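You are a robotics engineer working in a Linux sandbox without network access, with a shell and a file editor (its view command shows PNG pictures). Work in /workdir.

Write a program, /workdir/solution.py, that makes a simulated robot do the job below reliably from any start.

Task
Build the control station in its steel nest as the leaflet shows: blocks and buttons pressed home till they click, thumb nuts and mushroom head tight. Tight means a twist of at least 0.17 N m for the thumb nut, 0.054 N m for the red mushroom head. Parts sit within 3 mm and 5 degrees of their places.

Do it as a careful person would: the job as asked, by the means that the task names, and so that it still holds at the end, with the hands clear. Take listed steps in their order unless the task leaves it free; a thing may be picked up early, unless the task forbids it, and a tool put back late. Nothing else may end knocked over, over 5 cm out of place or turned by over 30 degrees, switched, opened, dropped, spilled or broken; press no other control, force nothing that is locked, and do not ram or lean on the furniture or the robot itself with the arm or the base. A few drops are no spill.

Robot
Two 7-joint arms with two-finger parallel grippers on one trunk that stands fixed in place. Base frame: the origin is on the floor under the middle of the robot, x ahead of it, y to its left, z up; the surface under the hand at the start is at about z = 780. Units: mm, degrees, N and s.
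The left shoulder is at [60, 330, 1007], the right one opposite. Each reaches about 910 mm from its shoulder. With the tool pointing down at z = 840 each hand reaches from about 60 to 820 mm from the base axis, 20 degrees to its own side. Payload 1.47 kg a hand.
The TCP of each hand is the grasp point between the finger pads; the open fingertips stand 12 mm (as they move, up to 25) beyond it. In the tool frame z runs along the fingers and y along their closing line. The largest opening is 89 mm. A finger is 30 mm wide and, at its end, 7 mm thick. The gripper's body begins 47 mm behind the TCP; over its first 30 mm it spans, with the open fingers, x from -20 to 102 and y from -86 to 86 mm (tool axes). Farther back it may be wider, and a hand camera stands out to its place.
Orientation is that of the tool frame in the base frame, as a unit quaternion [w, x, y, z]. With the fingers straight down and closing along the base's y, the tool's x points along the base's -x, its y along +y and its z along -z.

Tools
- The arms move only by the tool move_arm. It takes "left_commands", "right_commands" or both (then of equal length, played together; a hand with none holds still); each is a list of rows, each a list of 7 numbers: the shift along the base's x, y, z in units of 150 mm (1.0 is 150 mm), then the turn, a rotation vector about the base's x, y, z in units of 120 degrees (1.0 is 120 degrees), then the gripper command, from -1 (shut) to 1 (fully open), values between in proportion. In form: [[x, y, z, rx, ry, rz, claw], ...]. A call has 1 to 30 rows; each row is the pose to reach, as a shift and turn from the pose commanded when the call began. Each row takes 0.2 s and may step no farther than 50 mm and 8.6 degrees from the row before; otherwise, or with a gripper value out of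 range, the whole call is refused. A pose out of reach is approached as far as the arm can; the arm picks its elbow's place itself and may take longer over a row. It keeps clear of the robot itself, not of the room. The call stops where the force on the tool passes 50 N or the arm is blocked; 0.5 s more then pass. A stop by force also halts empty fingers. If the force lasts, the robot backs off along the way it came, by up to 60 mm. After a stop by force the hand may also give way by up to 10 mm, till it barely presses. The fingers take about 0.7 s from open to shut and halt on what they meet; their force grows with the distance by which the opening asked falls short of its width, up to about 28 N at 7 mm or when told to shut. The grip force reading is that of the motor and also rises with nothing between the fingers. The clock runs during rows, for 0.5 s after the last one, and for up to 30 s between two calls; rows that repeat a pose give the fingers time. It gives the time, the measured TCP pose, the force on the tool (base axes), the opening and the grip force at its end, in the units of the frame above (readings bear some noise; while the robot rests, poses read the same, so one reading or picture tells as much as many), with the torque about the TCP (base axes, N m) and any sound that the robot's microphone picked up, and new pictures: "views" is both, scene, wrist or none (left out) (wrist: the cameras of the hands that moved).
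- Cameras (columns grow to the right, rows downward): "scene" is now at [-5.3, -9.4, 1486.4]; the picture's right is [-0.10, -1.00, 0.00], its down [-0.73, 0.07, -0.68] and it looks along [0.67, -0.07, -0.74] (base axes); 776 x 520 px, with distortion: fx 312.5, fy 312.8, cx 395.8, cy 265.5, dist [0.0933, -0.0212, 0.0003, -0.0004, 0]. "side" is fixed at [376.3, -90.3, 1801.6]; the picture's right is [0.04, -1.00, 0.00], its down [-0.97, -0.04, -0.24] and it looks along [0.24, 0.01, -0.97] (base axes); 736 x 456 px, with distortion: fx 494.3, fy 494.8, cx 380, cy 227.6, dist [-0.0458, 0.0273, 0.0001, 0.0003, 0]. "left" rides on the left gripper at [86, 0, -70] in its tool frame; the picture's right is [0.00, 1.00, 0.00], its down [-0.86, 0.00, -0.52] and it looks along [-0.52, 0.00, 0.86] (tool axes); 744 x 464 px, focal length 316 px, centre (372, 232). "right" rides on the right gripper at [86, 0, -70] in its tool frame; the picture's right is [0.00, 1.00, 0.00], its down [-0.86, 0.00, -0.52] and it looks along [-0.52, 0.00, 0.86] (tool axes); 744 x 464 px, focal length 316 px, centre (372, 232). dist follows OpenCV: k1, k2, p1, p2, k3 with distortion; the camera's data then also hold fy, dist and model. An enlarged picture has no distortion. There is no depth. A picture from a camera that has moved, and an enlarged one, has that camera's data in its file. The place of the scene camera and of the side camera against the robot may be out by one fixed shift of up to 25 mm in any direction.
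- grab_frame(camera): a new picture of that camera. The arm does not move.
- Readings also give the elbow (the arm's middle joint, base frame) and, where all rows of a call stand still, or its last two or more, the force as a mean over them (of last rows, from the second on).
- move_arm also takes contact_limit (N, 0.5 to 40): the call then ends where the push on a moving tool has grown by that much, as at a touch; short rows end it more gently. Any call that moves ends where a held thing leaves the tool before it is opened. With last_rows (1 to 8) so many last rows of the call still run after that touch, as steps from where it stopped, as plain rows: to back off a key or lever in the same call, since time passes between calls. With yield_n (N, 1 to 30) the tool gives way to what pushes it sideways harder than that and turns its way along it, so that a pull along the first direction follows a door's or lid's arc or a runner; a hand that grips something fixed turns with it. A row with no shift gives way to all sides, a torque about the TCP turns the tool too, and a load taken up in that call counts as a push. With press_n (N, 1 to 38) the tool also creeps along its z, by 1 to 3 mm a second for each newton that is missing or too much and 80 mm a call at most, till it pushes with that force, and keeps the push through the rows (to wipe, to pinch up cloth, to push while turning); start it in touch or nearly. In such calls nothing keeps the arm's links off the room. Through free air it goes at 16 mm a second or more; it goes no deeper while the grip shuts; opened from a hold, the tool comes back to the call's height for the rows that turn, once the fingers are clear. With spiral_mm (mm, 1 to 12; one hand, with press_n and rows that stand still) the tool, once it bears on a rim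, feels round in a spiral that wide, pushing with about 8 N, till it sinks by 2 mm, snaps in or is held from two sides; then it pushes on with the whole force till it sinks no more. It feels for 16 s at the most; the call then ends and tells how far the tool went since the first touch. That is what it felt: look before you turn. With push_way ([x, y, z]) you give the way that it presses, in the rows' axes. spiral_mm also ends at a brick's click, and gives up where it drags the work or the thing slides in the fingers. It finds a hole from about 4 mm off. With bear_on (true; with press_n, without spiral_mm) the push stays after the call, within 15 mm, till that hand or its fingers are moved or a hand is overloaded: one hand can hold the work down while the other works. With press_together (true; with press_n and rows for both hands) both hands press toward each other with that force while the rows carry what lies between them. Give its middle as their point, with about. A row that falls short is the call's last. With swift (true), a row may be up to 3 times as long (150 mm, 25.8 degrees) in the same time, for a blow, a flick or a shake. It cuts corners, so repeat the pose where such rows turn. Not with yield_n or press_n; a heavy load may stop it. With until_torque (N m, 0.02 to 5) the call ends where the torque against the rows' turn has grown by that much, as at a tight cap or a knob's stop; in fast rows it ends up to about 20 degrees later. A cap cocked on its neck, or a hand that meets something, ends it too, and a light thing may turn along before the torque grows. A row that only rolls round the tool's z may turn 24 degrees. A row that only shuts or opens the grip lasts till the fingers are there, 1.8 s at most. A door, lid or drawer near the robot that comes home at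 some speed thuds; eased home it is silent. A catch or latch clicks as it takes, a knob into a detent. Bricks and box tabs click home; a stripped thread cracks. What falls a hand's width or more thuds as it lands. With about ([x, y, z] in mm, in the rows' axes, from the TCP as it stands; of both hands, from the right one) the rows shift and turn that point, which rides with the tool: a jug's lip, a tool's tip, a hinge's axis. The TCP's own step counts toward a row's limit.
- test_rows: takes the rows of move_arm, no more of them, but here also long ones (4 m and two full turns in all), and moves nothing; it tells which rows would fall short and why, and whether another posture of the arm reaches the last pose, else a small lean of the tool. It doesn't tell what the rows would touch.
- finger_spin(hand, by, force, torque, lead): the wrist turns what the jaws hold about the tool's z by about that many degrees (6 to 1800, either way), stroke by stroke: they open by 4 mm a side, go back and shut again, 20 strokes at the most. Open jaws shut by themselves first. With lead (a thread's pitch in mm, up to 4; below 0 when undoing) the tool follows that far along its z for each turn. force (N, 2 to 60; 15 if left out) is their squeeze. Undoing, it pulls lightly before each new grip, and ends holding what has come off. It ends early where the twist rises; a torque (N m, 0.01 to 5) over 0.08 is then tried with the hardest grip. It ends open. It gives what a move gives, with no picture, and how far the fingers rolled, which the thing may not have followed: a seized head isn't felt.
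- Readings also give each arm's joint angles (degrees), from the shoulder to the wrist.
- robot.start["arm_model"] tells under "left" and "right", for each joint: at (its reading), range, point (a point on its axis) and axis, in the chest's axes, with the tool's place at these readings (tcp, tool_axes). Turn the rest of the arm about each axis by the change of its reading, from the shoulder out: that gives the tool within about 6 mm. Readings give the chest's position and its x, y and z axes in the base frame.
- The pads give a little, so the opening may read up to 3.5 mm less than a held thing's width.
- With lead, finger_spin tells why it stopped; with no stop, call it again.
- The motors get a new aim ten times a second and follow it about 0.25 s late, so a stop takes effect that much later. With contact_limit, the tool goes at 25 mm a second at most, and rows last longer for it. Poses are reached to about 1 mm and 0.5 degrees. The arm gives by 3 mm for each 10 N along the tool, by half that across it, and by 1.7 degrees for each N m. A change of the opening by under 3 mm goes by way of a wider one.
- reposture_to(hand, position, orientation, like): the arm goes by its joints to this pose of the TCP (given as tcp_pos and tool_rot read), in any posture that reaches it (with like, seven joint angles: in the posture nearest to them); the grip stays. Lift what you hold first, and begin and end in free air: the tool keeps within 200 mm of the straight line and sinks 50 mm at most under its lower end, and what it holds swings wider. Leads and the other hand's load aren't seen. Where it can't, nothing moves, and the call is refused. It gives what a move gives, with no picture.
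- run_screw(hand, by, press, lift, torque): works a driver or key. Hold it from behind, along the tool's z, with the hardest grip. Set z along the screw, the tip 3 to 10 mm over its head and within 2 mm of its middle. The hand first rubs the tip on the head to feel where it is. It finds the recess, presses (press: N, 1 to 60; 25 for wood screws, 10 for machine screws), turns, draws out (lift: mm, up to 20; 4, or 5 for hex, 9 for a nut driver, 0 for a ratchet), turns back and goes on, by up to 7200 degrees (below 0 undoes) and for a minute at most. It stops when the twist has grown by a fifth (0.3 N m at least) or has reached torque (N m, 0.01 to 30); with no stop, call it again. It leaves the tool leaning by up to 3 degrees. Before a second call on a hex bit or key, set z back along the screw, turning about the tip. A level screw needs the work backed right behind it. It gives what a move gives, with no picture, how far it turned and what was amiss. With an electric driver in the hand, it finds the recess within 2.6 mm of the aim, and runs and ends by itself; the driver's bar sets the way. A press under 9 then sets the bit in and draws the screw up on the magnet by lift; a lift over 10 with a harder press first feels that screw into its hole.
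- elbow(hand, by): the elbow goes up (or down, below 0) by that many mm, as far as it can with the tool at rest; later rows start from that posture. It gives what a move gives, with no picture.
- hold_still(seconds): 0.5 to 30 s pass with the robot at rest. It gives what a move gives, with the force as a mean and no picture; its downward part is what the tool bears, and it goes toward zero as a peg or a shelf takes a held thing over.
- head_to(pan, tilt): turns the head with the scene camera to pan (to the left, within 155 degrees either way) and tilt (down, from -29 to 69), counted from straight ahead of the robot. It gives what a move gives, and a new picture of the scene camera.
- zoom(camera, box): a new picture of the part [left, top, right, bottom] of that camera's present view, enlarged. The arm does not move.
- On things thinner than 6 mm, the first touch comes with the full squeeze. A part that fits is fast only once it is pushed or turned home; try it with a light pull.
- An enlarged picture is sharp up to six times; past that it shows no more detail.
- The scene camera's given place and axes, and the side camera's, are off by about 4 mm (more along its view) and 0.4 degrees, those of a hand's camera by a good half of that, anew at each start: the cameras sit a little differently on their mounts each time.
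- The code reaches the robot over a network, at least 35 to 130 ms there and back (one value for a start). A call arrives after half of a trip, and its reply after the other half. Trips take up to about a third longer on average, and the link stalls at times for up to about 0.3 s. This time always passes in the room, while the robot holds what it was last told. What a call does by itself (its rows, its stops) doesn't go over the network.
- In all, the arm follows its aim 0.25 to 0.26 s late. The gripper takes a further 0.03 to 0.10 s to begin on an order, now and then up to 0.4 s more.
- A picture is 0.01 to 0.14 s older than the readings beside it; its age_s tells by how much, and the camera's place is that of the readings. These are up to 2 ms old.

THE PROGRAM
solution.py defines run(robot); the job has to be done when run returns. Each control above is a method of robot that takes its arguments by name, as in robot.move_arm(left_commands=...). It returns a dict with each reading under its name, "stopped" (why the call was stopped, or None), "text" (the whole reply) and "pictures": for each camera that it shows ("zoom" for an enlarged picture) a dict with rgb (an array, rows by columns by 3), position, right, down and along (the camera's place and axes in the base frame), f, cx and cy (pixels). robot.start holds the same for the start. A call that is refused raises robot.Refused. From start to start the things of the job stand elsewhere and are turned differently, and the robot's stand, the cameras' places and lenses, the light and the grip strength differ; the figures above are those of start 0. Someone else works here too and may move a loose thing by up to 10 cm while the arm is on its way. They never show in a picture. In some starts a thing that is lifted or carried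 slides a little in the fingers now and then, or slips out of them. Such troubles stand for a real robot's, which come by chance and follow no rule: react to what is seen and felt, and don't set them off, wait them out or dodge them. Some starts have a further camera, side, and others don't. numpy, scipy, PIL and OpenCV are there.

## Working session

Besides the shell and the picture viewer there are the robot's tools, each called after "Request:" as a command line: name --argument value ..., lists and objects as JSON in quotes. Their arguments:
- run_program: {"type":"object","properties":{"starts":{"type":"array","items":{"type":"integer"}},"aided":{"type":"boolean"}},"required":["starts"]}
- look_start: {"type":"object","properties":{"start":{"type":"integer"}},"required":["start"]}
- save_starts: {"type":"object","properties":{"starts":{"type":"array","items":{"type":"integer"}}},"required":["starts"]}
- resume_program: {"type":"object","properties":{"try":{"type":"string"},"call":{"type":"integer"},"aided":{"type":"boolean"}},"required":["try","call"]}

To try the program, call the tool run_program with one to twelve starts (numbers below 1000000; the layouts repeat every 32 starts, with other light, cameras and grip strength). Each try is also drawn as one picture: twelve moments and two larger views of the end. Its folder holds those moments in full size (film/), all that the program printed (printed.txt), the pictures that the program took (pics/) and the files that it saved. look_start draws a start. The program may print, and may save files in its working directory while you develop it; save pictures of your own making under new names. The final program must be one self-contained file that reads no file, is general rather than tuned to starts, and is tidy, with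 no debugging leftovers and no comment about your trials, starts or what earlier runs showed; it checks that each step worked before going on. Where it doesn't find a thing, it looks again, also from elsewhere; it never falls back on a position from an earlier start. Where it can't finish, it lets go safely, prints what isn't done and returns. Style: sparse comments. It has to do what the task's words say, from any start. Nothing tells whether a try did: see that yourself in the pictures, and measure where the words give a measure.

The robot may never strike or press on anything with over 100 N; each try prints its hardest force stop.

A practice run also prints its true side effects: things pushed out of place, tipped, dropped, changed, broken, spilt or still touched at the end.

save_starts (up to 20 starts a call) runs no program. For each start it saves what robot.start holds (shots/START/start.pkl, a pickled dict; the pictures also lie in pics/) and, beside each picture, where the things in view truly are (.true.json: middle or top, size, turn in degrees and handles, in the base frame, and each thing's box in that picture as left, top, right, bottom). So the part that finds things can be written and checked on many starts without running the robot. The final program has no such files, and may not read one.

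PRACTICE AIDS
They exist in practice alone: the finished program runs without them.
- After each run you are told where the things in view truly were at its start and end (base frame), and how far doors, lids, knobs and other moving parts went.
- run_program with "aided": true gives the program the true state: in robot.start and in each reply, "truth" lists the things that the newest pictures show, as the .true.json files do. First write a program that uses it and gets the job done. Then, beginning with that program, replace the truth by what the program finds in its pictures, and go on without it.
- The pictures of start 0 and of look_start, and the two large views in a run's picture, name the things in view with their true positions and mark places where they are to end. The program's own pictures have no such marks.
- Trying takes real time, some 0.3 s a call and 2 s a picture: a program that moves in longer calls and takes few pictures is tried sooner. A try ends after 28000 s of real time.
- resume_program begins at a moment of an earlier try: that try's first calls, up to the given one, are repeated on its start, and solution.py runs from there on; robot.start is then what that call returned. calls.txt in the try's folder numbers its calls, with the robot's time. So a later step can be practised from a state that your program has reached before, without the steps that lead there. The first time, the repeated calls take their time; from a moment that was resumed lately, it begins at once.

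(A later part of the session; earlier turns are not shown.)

```bash
cd /workdir; cat dev/a_base.py dev/b_shapes.py
```

```text
"""Builds the control station in its nest, guided by the two hand cameras."""
from collections import Counter
from functools import lru_cache
from itertools import groupby, islice, product
from operator import itemgetter

import cv2
import numpy as np
from scipy import ndimage
from scipy.spatial import KDTree
from scipy.spatial.transform import Rotation

UP = np.array([0.0, 0.0, 1.0])
TOOL_DOWN = np.diag([-1.0, 1.0, -1.0])
first = itemgetter(0)


def vec(*values):
    return np.array(values, float)


def unit(v):
    return v / np.maximum(np.linalg.norm(v, axis=-1, keepdims=True), 1e-9)


def rot(rotvec):
    return Rotation.from_rotvec(rotvec, degrees=True).as_matrix()


def rotvec_of(R):
    return Rotation.from_matrix(R).as_rotvec(degrees=True)


def about_z(angle):
    return rot([0, 0, angle])


def wrap(angle, period=360):
    return (angle + period / 2) % period - period / 2


def bearing(v):
    return np.degrees(np.arctan2(v[1], v[0]))


def angle_between(a, b):
    return np.degrees(np.arccos(np.clip(a @ b, -1, 1)))


class Pose:
    def __init__(self, p=(0, 0, 0), R=np.eye(3)):
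        self.p, self.R = np.array(p, float), R

    def __matmul__(self, other):
        return Pose(self(other.p), self.R @ other.R)

    def __call__(self, points):
        return np.asarray(points, float) @ self.R.T + self.p

    def inverse(self):
        return Pose(-self.R.T @ self.p, self.R.T)

    def shifted(self, by):
        return Pose(self.p + by, self.R)

    def raised(self, by):
        return self.shifted(by * UP)

    def at_height(self, z):
        return self.raised(z - self.p[2])

    def near(self, other, mm, degrees):
        return np.linalg.norm(self.p - other.p) < mm and np.linalg.norm(rotvec_of(self.R @ other.R.T)) < degrees

    @property
    def yaw(self):
        return bearing(self.R[:, 0])

    @property
    def tilt(self):
        return angle_between(self.R[:, 2], UP)


def upright(p, yaw=0):
    return Pose(p, about_z(yaw))


def tool_pose(p, yaw, lean=0):
    """Fingers down; the hand camera looks toward yaw, and lean swings the fingers the other way."""
    return Pose(p, about_z(yaw) @ TOOL_DOWN @ rot([0, lean, 0]))


def tool_yaw(pose):
    return bearing(pose.R[:, 1]) - 90


class Trouble(Exception):
    pass


FULL_OPENING = 89.0
ROW_UNITS = vec(150, 150, 150, 120, 120, 120)
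WRIST_REACH, WRIST_BEHIND, WRIST_ASIDE, MOST_TWIST = 636, 247, 76, 160
CAMERA = Pose([85.7, 0, -70], np.array([[0, -0.8562, -0.5167], [1, 0, 0], [0, -0.5167, 0.8562]]))
FOCAL, PICTURE = 316.2, vec(744, 464)


def tip_reach(opening):
    return np.interp(opening, [0, 20, 29, 40, 56, 72, 89], [25, 25.4, 25.1, 24.3, 22, 18.3, 12.2])


# ---------------------------------------------------------------- shapes

RED, GREEN, BLUE, YELLOW, BRASS, BLACK, STEEL, PALE, SLATE, WOOD, PLAIN = range(11)
LYING = np.array([[0.0, 0, 1], [1, 0, 0], [0, 1, 0]])


def spaced(low, high, step):
    count = max(1, int(round((high - low) / step)))
    return low + (np.arange(count) + 0.5) * (high - low) / count


def rim(radius, step):
    a = spaced(0, 2 * np.pi, min(step / max(radius, 1), 0.5))
    return np.c_[np.cos(a), np.sin(a), 0 * a]


class Shape:
    """A union of convex solids, with sample points along its edges and on its coloured faces."""

    def __init__(self, name, step=2.0, symmetry=1):
        self.name, self.step, self.symmetry = name, step, symmetry
        self.solids, self.cones, self.marks = [], [], set()
        self.edges, self.skin = np.zeros((0, 6)), np.zeros((0, 7))

    def add_edges(self, points, tangents):
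        self.edges = np.r_[self.edges, np.c_[points, np.broadcast_to(tangents, points.shape)]]

    def add_skin(self, points, normals, colour):
        rows = np.c_[points, np.broadcast_to(normals, points.shape), np.full(len(points), colour)]
        self.skin = np.r_[self.skin, rows]

    def line(self, a, b):
        a, b = vec(*a), vec(*b)
        length = np.linalg.norm(b - a)
        if length > 3:
            self.add_edges(a + np.outer(spaced(1, length - 1, self.step), unit(b - a)), unit(b - a))

    def rectangle(self, xs, ys, z):
        for i in (0, 1):
            self.line((xs[0], ys[i], z), (xs[1], ys[i], z))
            self.line((xs[i], ys[0], z), (xs[i], ys[1], z))

    def circle(self, x, y, z, radius, axes=np.eye(3)):
        out = rim(radius, min(self.step, 3))
        self.add_edges((out * radius + (x, y, z)) @ axes.T, np.cross(UP, out) @ axes.T)

    def slab(self, xs, ys, zs, colour, bevel=0.25, outline=True):
        low, high = np.sort([xs, ys, zs]).T.astype(float)
        self.solids.append(np.c_[np.r_[np.eye(3), -np.eye(3)], np.r_[high, -low]])
        for axis, (side, level) in product(range(3), ((-1, low), (1, high))):
            ticks = [[level[k]] if k == axis else spaced(low[k], high[k], self.step) for k in range(3)]
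            self.add_skin(vec(*product(*ticks)), side * np.eye(3)[axis], colour)
        if outline:
            xs, ys, zs = zip(low + bevel, high - bevel)
            for z in zs:
                self.rectangle(xs, ys, z)
            for x, y in product(xs, ys):
                self.line((x, y, zs[0]), (x, y, zs[1]))

    def cone(self, zs, radii, colour, at=(0, 0), rings=(0, 1), axes=np.eye(3)):
        slope, foot = (radii[0] - radii[-1]) / (zs[1] - zs[0]), vec(*at, zs[0])
        sides = unit(rim(1, np.pi / 12) + slope * UP)
        offsets = sides @ foot + 0.99 * radii[0] / np.hypot(1, slope)
        self.solids.append(np.c_[np.r_[sides, [UP, -UP]] @ axes.T, np.r_[offsets, zs[1], -zs[0]]])
        self.cones.append((foot, zs[1] - zs[0], radii[0], slope, axes))
        for z in spaced(*zs, self.step):
            radius = np.interp(z, zs, (radii[0], radii[-1]))
            out = rim(radius, self.step)
            self.add_skin((out * radius + (*at, z)) @ axes.T, unit(out + slope * UP) @ axes.T, colour)
        for end, radius in ((0, radii[0]), (1, radii[-1])):
            for r in spaced(0, radius, self.step):
                self.add_skin((rim(r, self.step) * r + (*at, zs[end])) @ axes.T, (2 * end - 1) * axes[:, 2], colour)
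            if end in rings:
                self.circle(*at, zs[end], radius, axes)

    def paint(self, z, inside, colour):
        x, y, height = self.skin[:, :3].T
        self.skin[(abs(height - z) < 0.3) & inside(x, y), 6] = colour
        self.marks.add(colour)

    def spot(self, x0, y0, z, radius, colour=PLAIN):
        self.paint(z, lambda x, y: np.hypot(x - x0, y - y0) < radius, colour)
        self.circle(x0, y0, z, radius)

    def label(self, xs, ys, z, colour):
        self.paint(z, lambda x, y: (xs[0] < x) & (x < xs[1]) & (ys[0] < y) & (y < ys[1]), colour)
        self.rectangle(xs, ys, z)

    def finish(self, key, sides=()):
        """Key is the colour that sets it off; sides are the other ways it can come to rest."""
        self.key = key
        self.skin = self.skin[~self.hides(self.skin[:, :3] + 0.6 * self.skin[:, 3:6], None)]
        self.cloud = np.r_[self.skin[:, :3], self.edges[:, :3]]
        self.low, self.high = self.cloud.min(0), self.cloud.max(0)
        self.middle, self.radius = (self.low + self.high) / 2, np.linalg.norm(self.high - self.low) / 2
        self.corners = vec(*product(*zip(self.low, self.high)))
        self.heart, self.large = self.skin[self.skin[:, 6] == key, :3].mean(0), self.radius > 50
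        self.rests = [np.eye(3)] + [rot(side) for side in sides]
        return self

    def resting(self, turn):
        """Its pose when turned so and set down with its middle over the origin."""
        pose = Pose(-turn @ self.middle, turn)
        return pose.raised(-pose(self.cloud)[:, 2].min())

    def hides(self, points, eye):
        """Which points are hidden from the eye by the solids, or with no eye, lie inside them."""
        hidden = np.zeros(len(points), bool)
        rays = None if eye is None else unit(eye - points)
        for planes in self.solids:
            room = planes[:, 3] - 0.45 - points @ planes[:, :3].T
            if eye is None:
                hidden |= (room > 0).all(1)
                continue
            rate = rays @ planes[:, :3].T + 1e-9
            leave = np.where(rate > 0, room / rate, 1e9).min(1)
            hidden |= leave > np.where(rate < 0, room / rate, 0).max(1).clip(0)
        return hidden

    def outline(self, eye):
        """The edge samples together with the contours of the cones as seen from the eye."""
        found = [self.edges]
        for foot, height, radius, slope, axes in self.cones:
            e = eye @ axes - foot
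            cosine = (radius - slope * e[2]) / max(np.hypot(e[0], e[1]), 1e-6)
            for side in (-1, 1) if abs(cosine) < 1 else ():
                out = about_z(bearing(e) + side * np.degrees(np.arccos(cosine)))[:, 0]
                along = UP - slope * out
                points = foot + radius * out + np.outer(spaced(0, height, self.step), along)
                found.append(np.c_[points @ axes.T, np.tile(axes @ unit(along), (len(points), 1))])
        return np.hsplit(np.vstack(found), 2)


PLACES = {GREEN: -42, BLUE: 0, RED: 42}
BLOCK_LENGTHS = {GREEN: 27, BLUE: 22, RED: 32}
STUDS = (-80, 80)
ON_SIDE, ON_END, OTHER_END, ON_HEAD = (90, 0, 0), (0, 90, 0), (0, -90, 0), (180, 0, 0)


def nest_shape():
    s = Shape("nest", 4)
    s.slab((-115, 115), (-50, 50), (0, 10), STEEL, outline=False)
    for side in (-1, 1):
        s.slab((-115, 115), (31 * side, 50 * side), (10, 18), STEEL, outline=False)
        s.slab((98 * side, 115 * side), (-31, 31), (10, 18), STEEL, outline=False)
    s.rectangle((-114.8, 114.8), (-49.8, 49.8), 17.8)
    s.rectangle((-115, 115), (-50, 50), 0.3)
    s.paint(18, lambda x, y: (abs(x) < 50) & (y < -33), PLAIN)
    s.label((55, 105), (-46, -34), 18, RED)
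    s.label((-105, -55), (-46, -34), 18, GREEN)
    return s.finish(STEEL)


def tray_shape(name, colour, holders=()):
    s = Shape(name, 4, symmetry=1 if holders else 2)
    s.slab((-137, 137), (-114.5, 114.5), (0, 4), colour, outline=False)
    for side in (-1, 1):
        s.slab((-140, 140), (114.5 * side, 117.5 * side), (0, 14), colour, outline=False)
        s.slab((137 * side, 140 * side), (-114.5, 114.5), (0, 14), colour, outline=False)
        for inset in (0.2, 2.8):
            s.line((-125, (117.5 - inset) * side, 13.7), (125, (117.5 - inset) * side, 13.7))
            s.line(((140 - inset) * side, -102, 13.7), ((140 - inset) * side, 102, 13.7))
    for at, radius in product(holders, (11.7, 15.6)):
        s.circle(*at, 10, radius)
    return s.finish(colour)


def box_shape():
    s = Shape("box", 3)
    s.slab((-95, 95), (-28, 28), (0, 4), PALE, outline=False)
    for side in (-1, 1):
        s.slab((-95, 95), (25 * side, 28 * side), (4, 30), PALE, outline=False)
        s.slab((92 * side, 95 * side), (-7.5, 7.5), (4, 13), PALE, outline=False)
        for y, z in ((27.8, 29.8), (25.1, 29.9), (27.8, 0.3)):
            s.line((-92, y * side, z), (92, y * side, z))
        for half in (-1, 1):
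            s.slab((92 * side, 95 * side), (7.5 * half, 25 * half), (4, 30), PALE, outline=False)
            for x, z in ((94.8, 29.8), (92.1, 29.9), (94.8, 0.3)):
                s.line((x * side, 10 * half, z), (x * side, 25 * half, z))
        s.cone((4, 29.5), (5.4,), PALE, at=(80 * side, 0), rings=(1,))
        s.cone((29.5, 64), (3,), PLAIN, at=(80 * side, 0), rings=())
        s.cone((64, 66), (3, 2), PLAIN, at=(80 * side, 0), rings=(1,))
    for colour, x in PLACES.items():
        half = BLOCK_LENGTHS[colour] / 2
        for side in (-1, 1):
            s.slab((x + 10.5 * side, x + 13.4 * side), (-half - 3.4, half + 3.4), (4, 11), colour, outline=False)
            s.slab((x - 10.5, x + 10.5), ((half + 0.5) * side, (half + 3.4) * side), (4, 11), colour, outline=False)
        s.rectangle((x - 13.4, x + 13.4), (-half - 3.4, half + 3.4), 11)
        s.marks.add(colour)
    return s.finish(PALE)


def cover_shape():
    s = Shape("cover", 3)
    s.slab((-95, 95), (-28, 28), (0, 22), YELLOW, bevel=0.4)
    s.skin[s.skin[:, 1] < -27.9, 6] = PLAIN
    for colour, x in PLACES.items():
        s.spot(x, 0, 22, 18.3, colour)
        s.spot(x, 0, 22, 12)
    for x in STUDS:
        s.spot(x, 0, 22, 3.25)
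    return s.finish(YELLOW)


def block_shape(name, colour):
    s, half = Shape(name, symmetry=2), BLOCK_LENGTHS[colour] / 2
    s.slab((-10, 10), (-half, half), (0, 23.5), BLACK)
    s.slab((-10, 10), (-half, half), (23.5, 32), colour)
    s.slab((-3.4, 3.4), (-3.4, 3.4), (32, 35), BLACK)
    for side in (-1, 1):
        s.cone((32, 33), (2.2,), PLAIN, at=(0, side * (half - 4.3)), rings=(1,))
    return s.finish(colour, (ON_SIDE, ON_END, ON_HEAD))


def gland_shape():
    s = Shape("gland")
    s.slab((-16, -13.2), (-10, 10), (0, 20), BLACK)
    s.slab((-13.2, -9.15), (-7, 7), (3, 17), BLACK)
    s.slab((-9.15, 6.3), (-10, 10), (0, 20), BLACK)
    s.cone((6.3, 11.8), (8.5,), STEEL, at=(0, 10), rings=(), axes=LYING)
    s.cone((11.8, 16), (8.5, 6.1), STEEL, at=(0, 10), rings=(1,), axes=LYING)
    return s.finish(BLACK, (ON_END, OTHER_END))


def nut_shape():
    s = Shape("thumb nut", symmetry=0)
    s.cone((0, 4), (7,), BRASS, rings=())
    s.cone((4, 16), (12.05,), BRASS)
    s.spot(0, 0, 16, 3.3)
    return s.finish(BRASS, (ON_SIDE, ON_HEAD))


def button_shape(name, key, *tiers):
    s = Shape(name, symmetry=0)
    s.cone((0, 10), (11,), BLACK, rings=())
    for zs, radii, colour, rings in tiers:
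        s.cone(zs, radii, colour, rings=rings)
    return s.finish(key, (ON_SIDE, ON_HEAD))


def mushroom_shape():
    s = Shape("mushroom head", symmetry=0)
    s.cone((0, 8.3), (9,), RED, rings=())
    s.cone((8.3, 18.2), (19.9,), RED)
    s.cone((18.2, 22), (19, 6), RED, rings=())
    return s.finish(RED, (ON_SIDE, ON_HEAD))


@lru_cache(None)
def finger_shape(opening):
    s, half, tip = Shape("fingers"), opening / 2, tip_reach(opening)
    for side in (-1, 1):
        s.slab((-14.5, 15), (half * side, (half + 7) * side), (tip - 38, tip - 1.5), BLACK, outline=False)
        s.slab((-8, 8), ((half + 7) * side, (half + 13) * side), (tip - 45, tip - 11), BLACK, outline=False)
        s.slab((-14, 14), (half * side, (half + 20) * side), (tip - 70, tip - 38), BLACK, outline=False)
        s.line((15, (half + 7.95) * side, tip - 35), (15, (half + 7.95) * side, tip - 3))
        s.line((15, (half + 2) * side, tip - 1.57), (15, (half + 8) * side, tip - 1.57))
        s.line((-12, half * side, tip - 1.56), (12, half * side, tip - 1.56))
        s.line((-14.43, half * side, tip - 34), (-14.43, half * side, tip - 3))
        s.line((8, (half + 13.75) * side, tip - 37), (8, (half + 13.75) * side, tip - 13))
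    return s.finish(BLACK)


NEST, BOX, COVER = nest_shape(), box_shape(), cover_shape()
GLAND, NUT, MUSHROOM = gland_shape(), nut_shape(), mushroom_shape()
TRAYS = [tray_shape("housing tray", SLATE), tray_shape("button tray", PALE, ((0, 0), (0, 72), (85, 0)))]
BLOCKS = {GREEN: block_shape("green contact block", GREEN),
          BLUE: block_shape("blue lamp block", BLUE),
          RED: block_shape("red contact block", RED)}
BUTTONS = {GREEN: button_shape("run button", GREEN, ((10, 21.2), (14.3,), PLAIN, (0, 1)),
                               ((21.2, 25.3), (11.3,), GREEN, (0, 1))),
           BLUE: button_shape("pilot lens", BLUE, ((10, 20), (14.4,), BLACK, (0,)),
                              ((20, 25), (13.1,), BLUE, (0,)), ((25, 29), (13.1, 8.9), BLUE, (0,))),
           RED: button_shape("stop actuator", BLACK, ((10, 24), (14.3,), BLACK, (0, 1)),
                             ((24, 28), (8.9,), RED, (0, 1)), ((28, 37), (4,), PLAIN, (0,)),
                             ((37, 38), (4, 3), PLAIN, (1,)))}
```

```bash
cd /workdir; cat dev/c_vision.py
```

```text
# ---------------------------------------------------------------- vision

BENCH_COLOUR = vec(0.62, 0.53, 0.43)


def ramp(value, low, high):
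    return np.clip((value - low) / (high - low), 0, 1)


def likeness(rgb, colour):
    """How well white-balanced pixels suit a colour, from 0 to 1."""
    r, g, b = np.moveaxis(rgb, -1, 0)
    top = rgb.max(-1)
    scale = top + 0.04
    if colour == RED:
        return ramp((r - np.maximum(g, b)) / scale, 0.24, 0.38)
    if colour == GREEN:
        return ramp((g - np.maximum(r, b)) / scale, 0.07, 0.18)
    if colour == BLUE:
        return ramp((b - np.maximum(r, g)) / scale, 0.2, 0.32)
    if colour == YELLOW:
        return ramp((np.minimum(r, g) - b) / scale + 0.2 * ramp(top, 0.75, 1), 0.22, 0.34)
    if colour == BRASS:
        return np.maximum(likeness(rgb, YELLOW), 0.7 * ramp(np.minimum(r, g), 0.8, 0.95))
    if colour == SLATE:
        return ramp((b - r) / scale, 0.15, 0.28)
    if colour == WOOD:
        return ramp(np.linalg.norm(unit(rgb) - unit(BENCH_COLOUR), axis=-1), 0.07, 0.04) * ramp(top, 0.3, 0.4)
    grey = ramp((top - rgb.min(-1)) / (top + 0.15), 0.24, 0.14)
    if colour == BLACK:
        return grey * ramp(top, 0.55, 0.36)
    if colour == STEEL:
        return grey * ramp(top, 0.72, 0.55)
    return grey * ramp(top, 0.2, 0.4)


class Thing:
    def __init__(self, shape, pose):
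        self.shape, self.pose = shape, pose
        self.score, self.edge_score, self.views, self.level = 0.0, 0.0, [], True

    @property
    def middle(self):
        return self.pose(self.shape.middle)

    @property
    def cloud(self):
        return self.pose(self.shape.cloud)

    def adopt(self, other):
        vars(self).update(vars(other))

    def hides(self, points, eye):
        hidden = np.linalg.norm(np.cross(unit(points - eye), self.middle - eye), axis=1) < self.shape.radius
        if hidden.any():
            inverse = self.pose.inverse()
            hidden[hidden] = self.shape.hides(inverse(points[hidden]), inverse(eye))
        return hidden

    def meets(self, other):
        """Whether the two cannot both be where they are taken to be."""
        if not other.shape.large:
            return np.linalg.norm(self.middle - other.middle) < 16
        return other.shape.hides(other.pose.inverse()(self.cloud), None).mean() > 0.25

    def covers(self, points, margin=0):
        """Which points lie over or under it."""
        hull = cv2.convexHull(self.cloud[:, :2].astype(np.float32), clockwise=False)[:, 0]
        side = unit(np.roll(hull, -1, axis=0) - hull)
        inward = np.c_[-side[:, 1], side[:, 0]]
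        return (np.asarray(points)[..., :2] @ inward.T - (hull * inward).sum(1)).min(-1) > -margin


class Lens:
    """What has been learnt of a hand camera: its error on the mount and its colour balance."""

    def __init__(self):
        self.mount, self.gain = Pose(), np.ones(3)


class View:
    """A hand camera's picture; offsets tell how its given place has differed from the tool's readings."""

    def __init__(self, picture, lens, opening, offsets):
        axes = Rotation.from_matrix(np.c_[picture["right"], picture["down"], picture["along"]])
        self.given = Pose(picture["position"] - np.median(offsets, axis=0), axes.as_matrix())
        self.tool = self.given @ CAMERA.inverse()
        self.lens, self.fingers, self.loads = lens, Thing(finger_shape(round(opening)), self.tool), []
        self.rgb, self.focal = picture["rgb"], picture["f"]
        self.centre = vec(picture["cx"], picture["cy"]) - 0.5
        self.size = vec(*self.rgb.shape[1::-1])
        self.smooth = cv2.GaussianBlur(np.sqrt(self.rgb.astype(np.float32) / 255), (0, 0), 1)

    @property
    def camera(self):
        return self.given @ self.lens.mount

    @property
    def matrix(self):
        return np.array([[self.focal, 0, self.centre[0]], [0, self.focal, self.centre[1]], [0, 0, 1]])

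    def project(self, points):
        local = self.camera.inverse()(points)
        return self.centre + self.focal * local[..., :2] / np.maximum(local[..., 2:], 1)

    def rays(self, pixels):
        return np.c_[(pixels - self.centre) / self.focal, np.ones(len(pixels))] @ self.camera.R.T

    def frames(self, points):
        pixels = self.project(points)
        return ((pixels > 2) & (pixels < self.size - 3)).all(-1)

    def sample(self, pixels):
        pixels = pixels.astype(np.float32)
        return cv2.remap(self.smooth, pixels[..., 0], pixels[..., 1], cv2.INTER_LINEAR,
                         borderMode=cv2.BORDER_REPLICATE)

    def colours(self, points):
        return self.sample(self.project(points)) ** 2 * self.lens.gain.astype(np.float32)

    def sees(self, points, others):
        seen, eye = self.frames(points), self.camera.p
        for other in (self.fingers, *self.loads, *others):
            seen[seen] = ~other.hides(points[seen], eye)
        return seen

    def outline(self, thing, others):
        """The thing's visible edge samples, and the share that they are of those facing the camera."""
        eye = thing.pose.inverse()(self.camera.p)
        points, tangents = thing.shape.outline(eye)
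        facing = ~thing.shape.hides(points, eye)
        seen = self.sees(thing.pose(points[facing]), others)
        return points[facing][seen], tangents[facing][seen], seen.mean() if len(seen) else 0

    def match(self, points, tangents, reach):
        """For each edge sample the nearest strong edge: its plane through the camera, and its strength."""
        pixels = self.project(points)
        along = unit(self.project(points + 0.5 * tangents) - pixels)
        across = np.c_[-along[:, 1], along[:, 0]]
        scale = np.maximum(reach * self.focal / np.linalg.norm(points - self.camera.p, axis=1), 1.5)[:, None]
        span = int(np.clip(scale.max(), 3, 40)) + 2
        steps = np.arange(-span, span + 1)
        line = pixels[:, None] + steps[:, None] * across[:, None]
        profile = sum(self.sample(line + shift * along[:, None]) for shift in (-2, 0, 2)) / 3
        slope = np.linalg.norm(profile[:, 2:] - profile[:, :-2], axis=2)
        before, here, after = slope[:, :-2], slope[:, 1:-1], slope[:, 2:]
        offset = steps[2:-2] + 0.5 * (before - after) / np.minimum(before - 2 * here + after, -1e-6)
        peak = (here >= after) & (here > before) & (abs(offset) < scale)
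        merit = peak * np.minimum(here, 0.12) * np.exp(-2 * (steps[2:-2] / scale) ** 2)
        best = np.arange(len(points)), merit.argmax(1)
        found = pixels + (offset[best] * peak[best])[:, None] * across
        planes = unit(np.cross(self.rays(found), self.rays(found + along)))
        return planes, peak[best] * ramp(here[best], 0.012, 0.07)

    def noise(self, point):
        return np.hypot(0.2, 0.5 * np.linalg.norm(point - self.camera.p) / self.focal)

    def judge(self, thing, others):
        """How much of the thing is in view, and how well its edges and its colours agree with the picture."""
        points, tangents, share = self.outline(thing, others)
        skin = thing.shape.skin[thing.shape.skin[:, 6] != PLAIN]
        skin = skin[::1 + len(skin) // 1200]
        eye = thing.pose.inverse()(self.camera.p)
        skin = skin[(unit(eye - skin[:, :3]) * skin[:, 3:6]).sum(1) > 0.3]
        skin = skin[self.sees(thing.pose(skin[:, :3]), [thing, *others])]
        if len(points) < 10 or len(skin) < 10:
            return 0, 0, 0
        points, tolerance = thing.pose(points), 2 * self.noise(thing.middle)
        planes, strength = self.match(points, tangents @ thing.pose.R.T, 2 * tolerance)
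        miss = ((points - self.camera.p) * planes).sum(1)
        edges = np.mean(strength * np.exp(-0.5 * (miss / tolerance) ** 2))
        rgb = self.colours(thing.pose(skin[:, :3])[None])[0]
        colours, counts = np.unique(skin[:, 6], return_counts=True)
        suits = [likeness(rgb[skin[:, 6] == colour], colour).mean() + 0.02 for colour in colours]
        return share, edges, np.exp(np.average(np.log(suits), weights=np.sqrt(counts)))


def showing(thing, views, most):
    """The views that hold most of the thing, nearest first."""
    corners = thing.pose(thing.shape.corners)
    shares = [view.frames(corners).mean() for view in views]
    ranks = [np.linalg.norm(view.camera.p - thing.middle) - 600 * share for view, share in zip(views, shares)]
    return [views[i] for i in np.argsort(ranks)[:most] if shares[i] > 0 or len(views) <= most]


def judge(thing, views, others=()):
    """How well it agrees with the views in all, and in its edges alone."""
    shares, edges, colours = vec(*[view.judge(thing, others) for view in views], (1e-6, 0, 0)).T
    weights = shares ** 2 * (edges * colours + 0.1)
    return np.average(edges * colours, weights=weights) * (shares.max() > 0.2), np.average(edges, weights=weights)


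def nudged(pose, by, pivot):
    turn = rot(by[3:])
    return Pose(pivot + by[:3] + turn @ (pose.p - pivot), turn @ pose.R)


def edge_equations(view, pose, outline, reach, pivot):
    """Weighted linear equations for the shift and turn that bring the outline onto the picture's edges."""
    points = pose(outline[0])
    planes, strength = view.match(points, outline[1] @ pose.R.T, reach)
    slopes = np.c_[planes, np.radians(np.cross(points - pivot, planes))]
    return slopes, ((view.camera.p - points) * planes).sum(1), strength / (3 * view.noise(pivot)) ** 2


def solve(slopes, misses, weights, prior, drift, reach):
    step = np.zeros(len(prior))
    for width in (reach / 2, reach / 3, reach / 4):
        weighted = slopes.T * weights / (1 + ((misses - slopes @ step) / width) ** 2)
        step = np.linalg.solve(weighted @ slopes + prior, weighted @ misses - prior @ drift)
    return step


def fit(thing, views, spread, others=(), reaches=(4, 2.5, 1.5, 1), axes=np.eye(3)):
    """Refines a pose on the edges; spread is how far it may be off, in mm and degrees, along the axes."""
    frame = np.kron(np.eye(2), axes)
    prior, drift = frame @ np.diag(vec(*spread) ** -2) @ frame.T, np.zeros(6)
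    thing = Thing(thing.shape, thing.pose)
    for reach in reaches:
        outlines = [(view, view.outline(thing, others)) for view in views]
        rows = [edge_equations(view, thing.pose, outline, reach, thing.middle)
                for view, outline in outlines if len(outline[0]) > 5]
        if rows:
            step = solve(*map(np.concatenate, zip(*rows)), prior, drift, reach)
            thing.pose, drift = nudged(thing.pose, step, thing.middle), drift + step
    (thing.score, thing.edge_score), thing.views = judge(thing, views, others), list(views)
    return thing


def best(things):
    return max(things, key=lambda thing: thing.score)


def plainer(level, free):
    """The fit with fewer liberties, unless the other is clearly better."""
    free.level = False
    return free if free.edge_score > level.edge_score + 0.08 else level


class Overhead:
    """The pictures laid over each other on level planes, where shapes can be matched from above."""

    CELL = 2.0

    def __init__(self, views, low, high):
        self.views, self.layers, self.planes = views, {}, {}
        self.grid = np.stack(np.meshgrid(*map(np.arange, low, high, [self.CELL] * 2), indexing="ij"), -1)

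    def layer(self, colour, z):
        if z not in self.planes:
            points = np.dstack([self.grid, np.full(self.grid.shape[:2], z)])
            frames = [(view, view.frames(points)) for view in self.views]
            self.planes[z] = [(seen, view.colours(points)[seen].astype(np.float16)) for view, seen in frames]
        if (colour, z) not in self.layers:
            total, count = np.zeros((2, *self.grid.shape[:2]), np.float32)
            for seen, rgb in self.planes[z]:
                total[seen] += likeness(rgb.astype(np.float32), colour)
                count += seen
            self.layers[colour, z] = total / np.maximum(count, 1)
        return self.layers[colour, z]

    @staticmethod
    def stencil(shape, rest):
        """Samples of the top faces, colour by colour, and last of the surroundings."""
        points, colours = rest(shape.skin[:, :3]), shape.skin[:, 6]
        top = (shape.skin[:, 3:6] @ rest.R[2] > 0.5) & (colours != PLAIN)
        top[top] = ~Thing(shape, rest).hides(points[top], 2000 * UP)
        groups = [(int(colour), points[top & (colours == colour)]) for colour in np.unique(colours[top])]
        groups = [(colour, own[np.random.default_rng(0).permutation(len(own))[:60 // len(groups)]])
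                  for colour, own in groups if len(own) > 0.08 * top.sum() or colour in shape.marks]
        outward = rim(1, 0.3)
        border = points[np.argmax(points @ (outward + 0.3 * UP).T, axis=0)]
        return groups + [(shape.key, border + 6 * outward)]

    def proposals(self, shape, turned, floor, count, taken=()):
        rest = shape.resting(turned).raised(floor)
        period = 360 if rest.tilt > 1 else 360 / shape.symmetry if shape.symmetry else 1
        pad, size = int(shape.radius / self.CELL) + 6, self.grid.shape[:2]
        groups = [(points, [(colour, 6 * round(z / 6)) for z in points[:, 2]])
                  for colour, points in self.stencil(shape, rest)]
        layers = {key: np.pad(self.layer(*key), pad) for key in {key for _, keys in groups for key in keys}}
        best, best_yaw = np.zeros((2, *size), np.float32)
        for yaw in np.arange(0, period, np.clip(400 / shape.radius, 4, 15)):
            means = []
            for points, keys in groups:
                cells = np.round(points @ about_z(yaw).T / self.CELL).astype(int) + pad
                means.append(sum(layers[key][i:i + size[0], j:j + size[1]]
                                 for (i, j, _), key in zip(cells, keys)) / len(keys))
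            total = np.prod(means[:-1], axis=0) ** (1 / len(means[:-1])) * (1 - 0.9 * means[-1])
            best_yaw[total > best] = yaw
            best = np.maximum(best, total)
        peaks = np.argwhere((best == ndimage.maximum_filter(best, 9)) & (best > 0.1))
        peaks = peaks[np.argsort(-best[tuple(peaks.T)])]
        for other in taken:
            peaks = peaks[~other.covers(self.grid[tuple(peaks.T)])]
        poses = []
        for i, j in peaks:
            pose = upright((*self.grid[i, j], 0), best_yaw[i, j]) @ rest
            if len(poses) < count and all(np.linalg.norm(pose.p - other.p) > 8 for other in poses):
                poses.append(pose)
        return poses


def calibrate(close_ups, views=(), things=(), reaches=(3, 2, 1.5, 1)):
    """Fits the cameras on their mounts to the fingers and to things that stand level; gives how far these rose."""
    lenses, things = [view.lens for view in close_ups], [Thing(thing.shape, thing.pose) for thing in things]
    heights = vec(*[0] * 6 * len(lenses), *[0, 0, 8, 0, 0, 0] * len(things))
    spreads = vec(*[3, 3, 3, 0.6, 0.6, 0.6] * len(lenses), *[4, 4, 0.3, 0.2, 0.2, 4] * len(things))
    prior, drift = np.linalg.inv(np.diag(spreads ** 2) + np.outer(heights, heights)), np.zeros(len(spreads))
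    drift[:6 * len(lenses)] = np.ravel([(lens.mount.p, rotvec_of(lens.mount.R)) for lens in lenses])
    sights = [(view, view.fingers, None) for view in close_ups]
    sights += [(view, thing, 6 * i) for view in views for i, thing in enumerate(things, len(lenses))
               if view.frames(thing.pose(thing.shape.corners)).any()]
    for reach in reaches:
        rows = [(np.zeros((1, len(prior))), [0], [0])]
        for view, thing, column in sights:
            outline, camera = view.outline(thing, [other for other in things if other is not thing]), view.camera
            if len(outline[0]) > 5:
                slopes, misses, weights = edge_equations(view, thing.pose, outline, reach, thing.middle)
                turns = slopes[:, 3:] + np.radians(np.cross(thing.middle - camera.p, slopes[:, :3]))
                wide, own = np.zeros((len(slopes), len(prior))), 6 * lenses.index(view.lens)
                wide[:, own:own + 6] = -np.c_[slopes[:, :3] @ camera.R, turns @ camera.R]
                if column:
                    wide[:, column:column + 6] = slopes
                rows.append((wide, misses, weights))
        step = solve(*map(np.concatenate, zip(*rows)), prior, drift, reach)
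        drift += step
        for lens, by in zip(lenses, step.reshape(-1, 6)):
            lens.mount = lens.mount @ Pose(by[:3], rot(by[3:]))
        for thing, by in zip(things, step.reshape(-1, 6)[len(lenses):]):
            thing.pose = nudged(thing.pose, by, thing.middle)
    return np.median(drift[heights > 0]) if things else 0


def calibrate_on_fingers(close_up):
    trials = []
    for shift in product((-4, 0, 4), repeat=3):
        close_up.lens.mount = Pose(shift)
        calibrate([close_up])
        trials.append((judge(close_up.fingers, [close_up])[0], close_up.lens.mount))
    score, close_up.lens.mount = max(trials, key=first)
    return score


def balance(lens, views):
    """Takes the commonest colour in the pictures for the bench's."""
    rgb = np.vstack([view.smooth[::8, ::8].reshape(-1, 3) ** 2 for view in views]) + 0.01
    ratios = np.log(rgb[:, [0, 2]] / rgb[:, [1]])
    wood = (ratios[:, 0] - ratios[:, 1] > 0.18) & (ratios[:, 0] - ratios[:, 1] < 0.7) & (rgb[:, 1] > 0.2)
    lens.gain = BENCH_COLOUR / np.median(rgb[wood if wood.mean() > 0.1 else slice(None)], axis=0)


def stereo_points(one, other):
    """Points on the edges in the scene, from two views side by side."""
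    base = other.camera.p - one.camera.p
    across = unit(base)
    down = unit(np.cross(one.camera.R[:, 2], across))
    axes, focal, depths = np.c_[across, down, np.cross(across, down)], 0.7 * one.focal, 176
    corners = one.rays(vec(*product((0, 1), (0, 1))) * one.size) @ axes
    corners = focal * corners[:, :2] / corners[:, 2:]
    centre = vec(depths, 0) - corners.min(0)
    matrix = np.array([[focal, 0, centre[0]], [0, focal, centre[1]], [0, 0, 1]])
    size = tuple(int(v) for v in centre + corners.max(0))
    left, right = [cv2.warpPerspective(view.rgb, matrix @ axes.T @ view.camera.R @ np.linalg.inv(view.matrix), size)
                   for view in (one, other)]
    disparity = cv2.StereoSGBM_create(16, depths - 16, 5, 600, 2400, 1, 31, 12, 100, 2).compute(left, right) / 16
    filled = [cv2.erode((image.max(2) > 0).astype(np.uint8), np.ones((9, 9))) for image in (left, right)]
    grey = cv2.GaussianBlur(left.astype(np.float32), (0, 0), 1)
    textured = abs(cv2.Sobel(grey, cv2.CV_32F, 1, 0)).max(2) > 24
    v, u = np.nonzero(textured & (disparity > 16) & (filled[0] > 0))
    d = disparity[v, u]
    both = filled[1][v, (u - d).astype(int).clip(0)] > 0
    rays = np.c_[u, v, np.ones(len(u))] @ np.linalg.inv(matrix).T @ axes.T
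    return (one.camera.p + rays * (focal * np.linalg.norm(base) / d)[:, None])[both]


def solid_points(views, floor):
    """Stereo points over the floor from pairs of views, thinned, and kept where most views show an edge."""
    points = np.vstack([stereo_points(*pair) for pair in zip(views[::2], views[1::2])])
    cells, counts = np.unique(np.round(points[points[:, 2] > floor] / 4), axis=0, return_counts=True)
    points = 4 * cells[counts > 3]
    votes = np.zeros(len(points))
    for view in views:
        framed = view.frames(points)
        contrast = cv2.morphologyEx(view.smooth, cv2.MORPH_GRADIENT, np.ones((7, 7))).max(2)
        u, v = view.project(points[framed]).round().astype(int).T
        votes[framed] += np.where(contrast[v, u] > 0.04, 1, -2)
    return points[votes > 0]


def without_strays(points):
    return points[KDTree(points).query_ball_point(points, 9, return_length=True) > 5]
```

```bash
cd /workdir; cat dev/e_bench.py
```

```text
# ---------------------------------------------------------------- the bench

FIXTURES = [NEST, *TRAYS]
PARTS = [BOX, COVER, MUSHROOM, *BLOCKS.values(), *BUTTONS.values(), NUT, NUT, GLAND, GLAND]
WORK_AREA = (280, -600), (880, 680)
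CERTAIN, SURE, DOUBTFUL = 0.6, 0.42, 0.28
RIM_WIDTHS = (2.6, 0), (-2.6, 0), (0, 2.6), (0, -2.6)


class Bench:
    """Where the things of the job are, and what else is in the way."""

    def __init__(self):
        self.height = 780.0
        self.fixed, self.loose, self.built, self.refuted = [], [], [], []
        self.clutter, self.bare = np.zeros((0, 3)), np.zeros((0, 3))

    @property
    def things(self):
        return self.fixed + self.loose + self.built

    def missing(self):
        shapes = FIXTURES + PARTS
        for thing in self.things:
            shapes.remove(thing.shape)
        return shapes

    def placed(self, shape):
        return next(thing for thing in self.fixed + self.built if thing.shape is shape)

    def floor(self, point):
        in_tray = any(thing.shape in TRAYS and thing.covers(point, -2) for thing in self.fixed)
        return self.height + 4 * in_tray

    def around(self, thing):
        return [other for other in self.things if other is not thing
                and np.linalg.norm(other.middle - thing.middle) < other.shape.radius + thing.shape.radius + 50]

    def obstacles(self, without=None):
        points = np.vstack([self.clutter, *[thing.cloud for thing in self.things if thing is not without]])
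        return points[points[:, 2] > self.height + 5.5]

    def laid(self, thing):
        """The thing lying flat on the face that is nearest to the bench."""
        ups = [thing.pose.R @ rest[2] for rest in thing.shape.rests]
        up = max(ups, key=lambda v: v[2])
        pose = nudged(thing.pose, np.r_[0, 0, 0, unit(np.cross(up, UP)) * angle_between(up, UP)], thing.middle)
        floor = self.height if thing.shape in FIXTURES else self.floor(thing.middle)
        return Thing(thing.shape, pose.raised(floor - pose(thing.shape.cloud)[:, 2].min()))

    def refined(self, thing, views, others, reaches=(3, 2, 1.2)):
        """Fits the thing as it would stand on the bench, or else as it may lean on something."""
        level = fit(self.laid(thing), views, (4, 4, 0.1, 0.1, 0.1, 10), others, reaches)
        if thing.shape in TRAYS:
            slips = [Thing(thing.shape, level.pose @ Pose([x, y, 0])) for x, y in RIM_WIDTHS]
            return best([level] + [fit(slip, views, (2, 2, 0.1, 0.1, 0.1, 1), others, (1.5, 1)) for slip in slips])
        return plainer(level, fit(thing, views, (4, 4, 3, 6, 6, 10), others, reaches))

    def best_turned(self, thing, views):
        shape, others = thing.shape, self.around(thing)
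        period = 360 if thing.pose.tilt > 30 else 360 / shape.symmetry if shape.symmetry else 1
        turned = [Thing(shape, nudged(thing.pose, vec(0, 0, 0, 0, 0, yaw), thing.pose(shape.heart)))
                  for yaw in np.arange(0, period, 180 if shape.large else 30)]
        return best(self.refined(other, views, others, (5, 3, 2, 1.2)) for other in turned)

    def candidates(self, shape, overhead, rests, floors, count):
        """Fits for the likeliest places, till enough of them are certain."""
        taken = [thing for thing in self.things if thing.shape not in TRAYS and shape not in TRAYS
                 and (len(floors) == 1 or not thing.shape.large)]
        rough, found = [], []
        for rest, floor in product(rests, floors):
            for pose in overhead.proposals(shape, rest, floor, count, taken):
                thing = Thing(shape, pose)
                rough.append(fit(thing, showing(thing, overhead.views, 8 if shape.large else 4), (6, 6, 3, 1, 1, 10),
                                 self.around(thing), (12, 8, 5, 3, 2) if shape.large else (5, 3, 2)))
        for thing in sorted(rough, key=lambda thing: -thing.score)[:2 if shape.large else 7]:
            certain = [other for other in found if other.score > CERTAIN]
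            if len(certain) < self.missing().count(shape) and not any(thing.meets(other) for other in certain):
                found.append(self.best_turned(thing, thing.views))
        return found

    def credible(self, thing):
        if thing.shape not in self.missing() or thing.score < SURE:
            return False
        if thing.score < CERTAIN and any(thing.shape is other.shape and thing.meets(other) for other in self.refuted):
            return False
        others = [other for other in self.around(thing) if other.shape not in TRAYS]
        return thing.shape.large or not any(thing.meets(other) for other in others)

    def review(self, views):
        """Refits what the views show, and forgets loose parts that are gone from their places."""
        for thing in self.loose + self.fixed * (not self.built):
            others = self.around(thing)
            seen = [view for view in showing(thing, views, 8 if thing.shape.large else 5)
                    if view.outline(thing, others)[2] > 0.6]
            if len(seen) > 1:
                found = self.refined(thing, seen, others)
                if found.score > DOUBTFUL:
                    thing.adopt(found)
                elif thing in self.loose:
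                    self.loose.remove(thing)

    def search(self, views, area, fallen=False):
        """Looks in the views for all that is missing; fallen things may lie any way up, and on the work."""
        overhead = Overhead(views, *area)
        floors = [self.height + z for z in ((2, 16, 62) if fallen else (2,))]
        for large in (True, False):
            found = [thing for shape in dict.fromkeys(self.missing()) if shape.large == large
                     for thing in self.candidates(shape, overhead, shape.rests if fallen else shape.rests[:1],
                                                  floors, 2 if large else 3 if fallen else 16)]
            for thing in sorted(found, key=lambda thing: -thing.score):
                if self.credible(thing):
                    (self.fixed if thing.shape in FIXTURES else self.loose).append(thing)
        self.tidy()

    def tidy(self):
        """Drops the stereo points that belong to known things."""
        count = len(self.clutter)
        for thing in self.things:
            low = self.clutter[:, 2] < thing.cloud[:, 2].max() + (12 if thing.shape in TRAYS else 50)
            self.clutter = self.clutter[~(low & thing.covers(self.clutter, 13 if thing.shape.large else 8))]
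        if len(self.clutter) < count:
            self.clutter = without_strays(self.clutter)

    def map_out(self, views, far_views):
        """Maps the clutter, taking for tall what the views do not show to its top, and the bare bench."""
        points = np.vstack([solid_points(views, self.height + 15), solid_points(far_views, self.height + 50)])
        self.clutter = without_strays(points[(points[:, 0] < 1000) & (abs(points[:, 1]) < 800)])
        self.tidy()
        seen_over = sum(view.frames(self.clutter + 30 * UP) for view in views + far_views) > 1
        cut = self.clutter[~seen_over][::3]
        self.clutter = np.vstack([self.clutter, *[cut + z * UP for z in range(8, 160, 8)]])
        overhead = Overhead(views, *WORK_AREA)
        room = overhead.CELL * ndimage.distance_transform_edt(overhead.layer(WOOD, self.height) > 0.7)
        self.bare = np.dstack([overhead.grid, room])[::5, ::5].reshape(-1, 3)

    def lumps(self):
        """The middles of the heaps of clutter that could be a small part."""
        cells = ((self.clutter[:, :2] + 1000) // 8).astype(int).clip(0, 249)
        taken = np.zeros((250, 250), bool)
        taken[tuple(cells.T)] = True
        labels = ndimage.label(taken, np.ones((3, 3)))[0][tuple(cells.T)]
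        heaps = [self.clutter[labels == label] for label in np.unique(labels)]
        heaps = [heap for heap in heaps if np.ptp(heap, axis=0).max() < 60 and heap[:, 2].max() < self.height + 55]
        return [heap.mean(0) for heap in sorted(heaps, key=len) if len(heap) > 12 and heap[:, 0].min() < 820]
```

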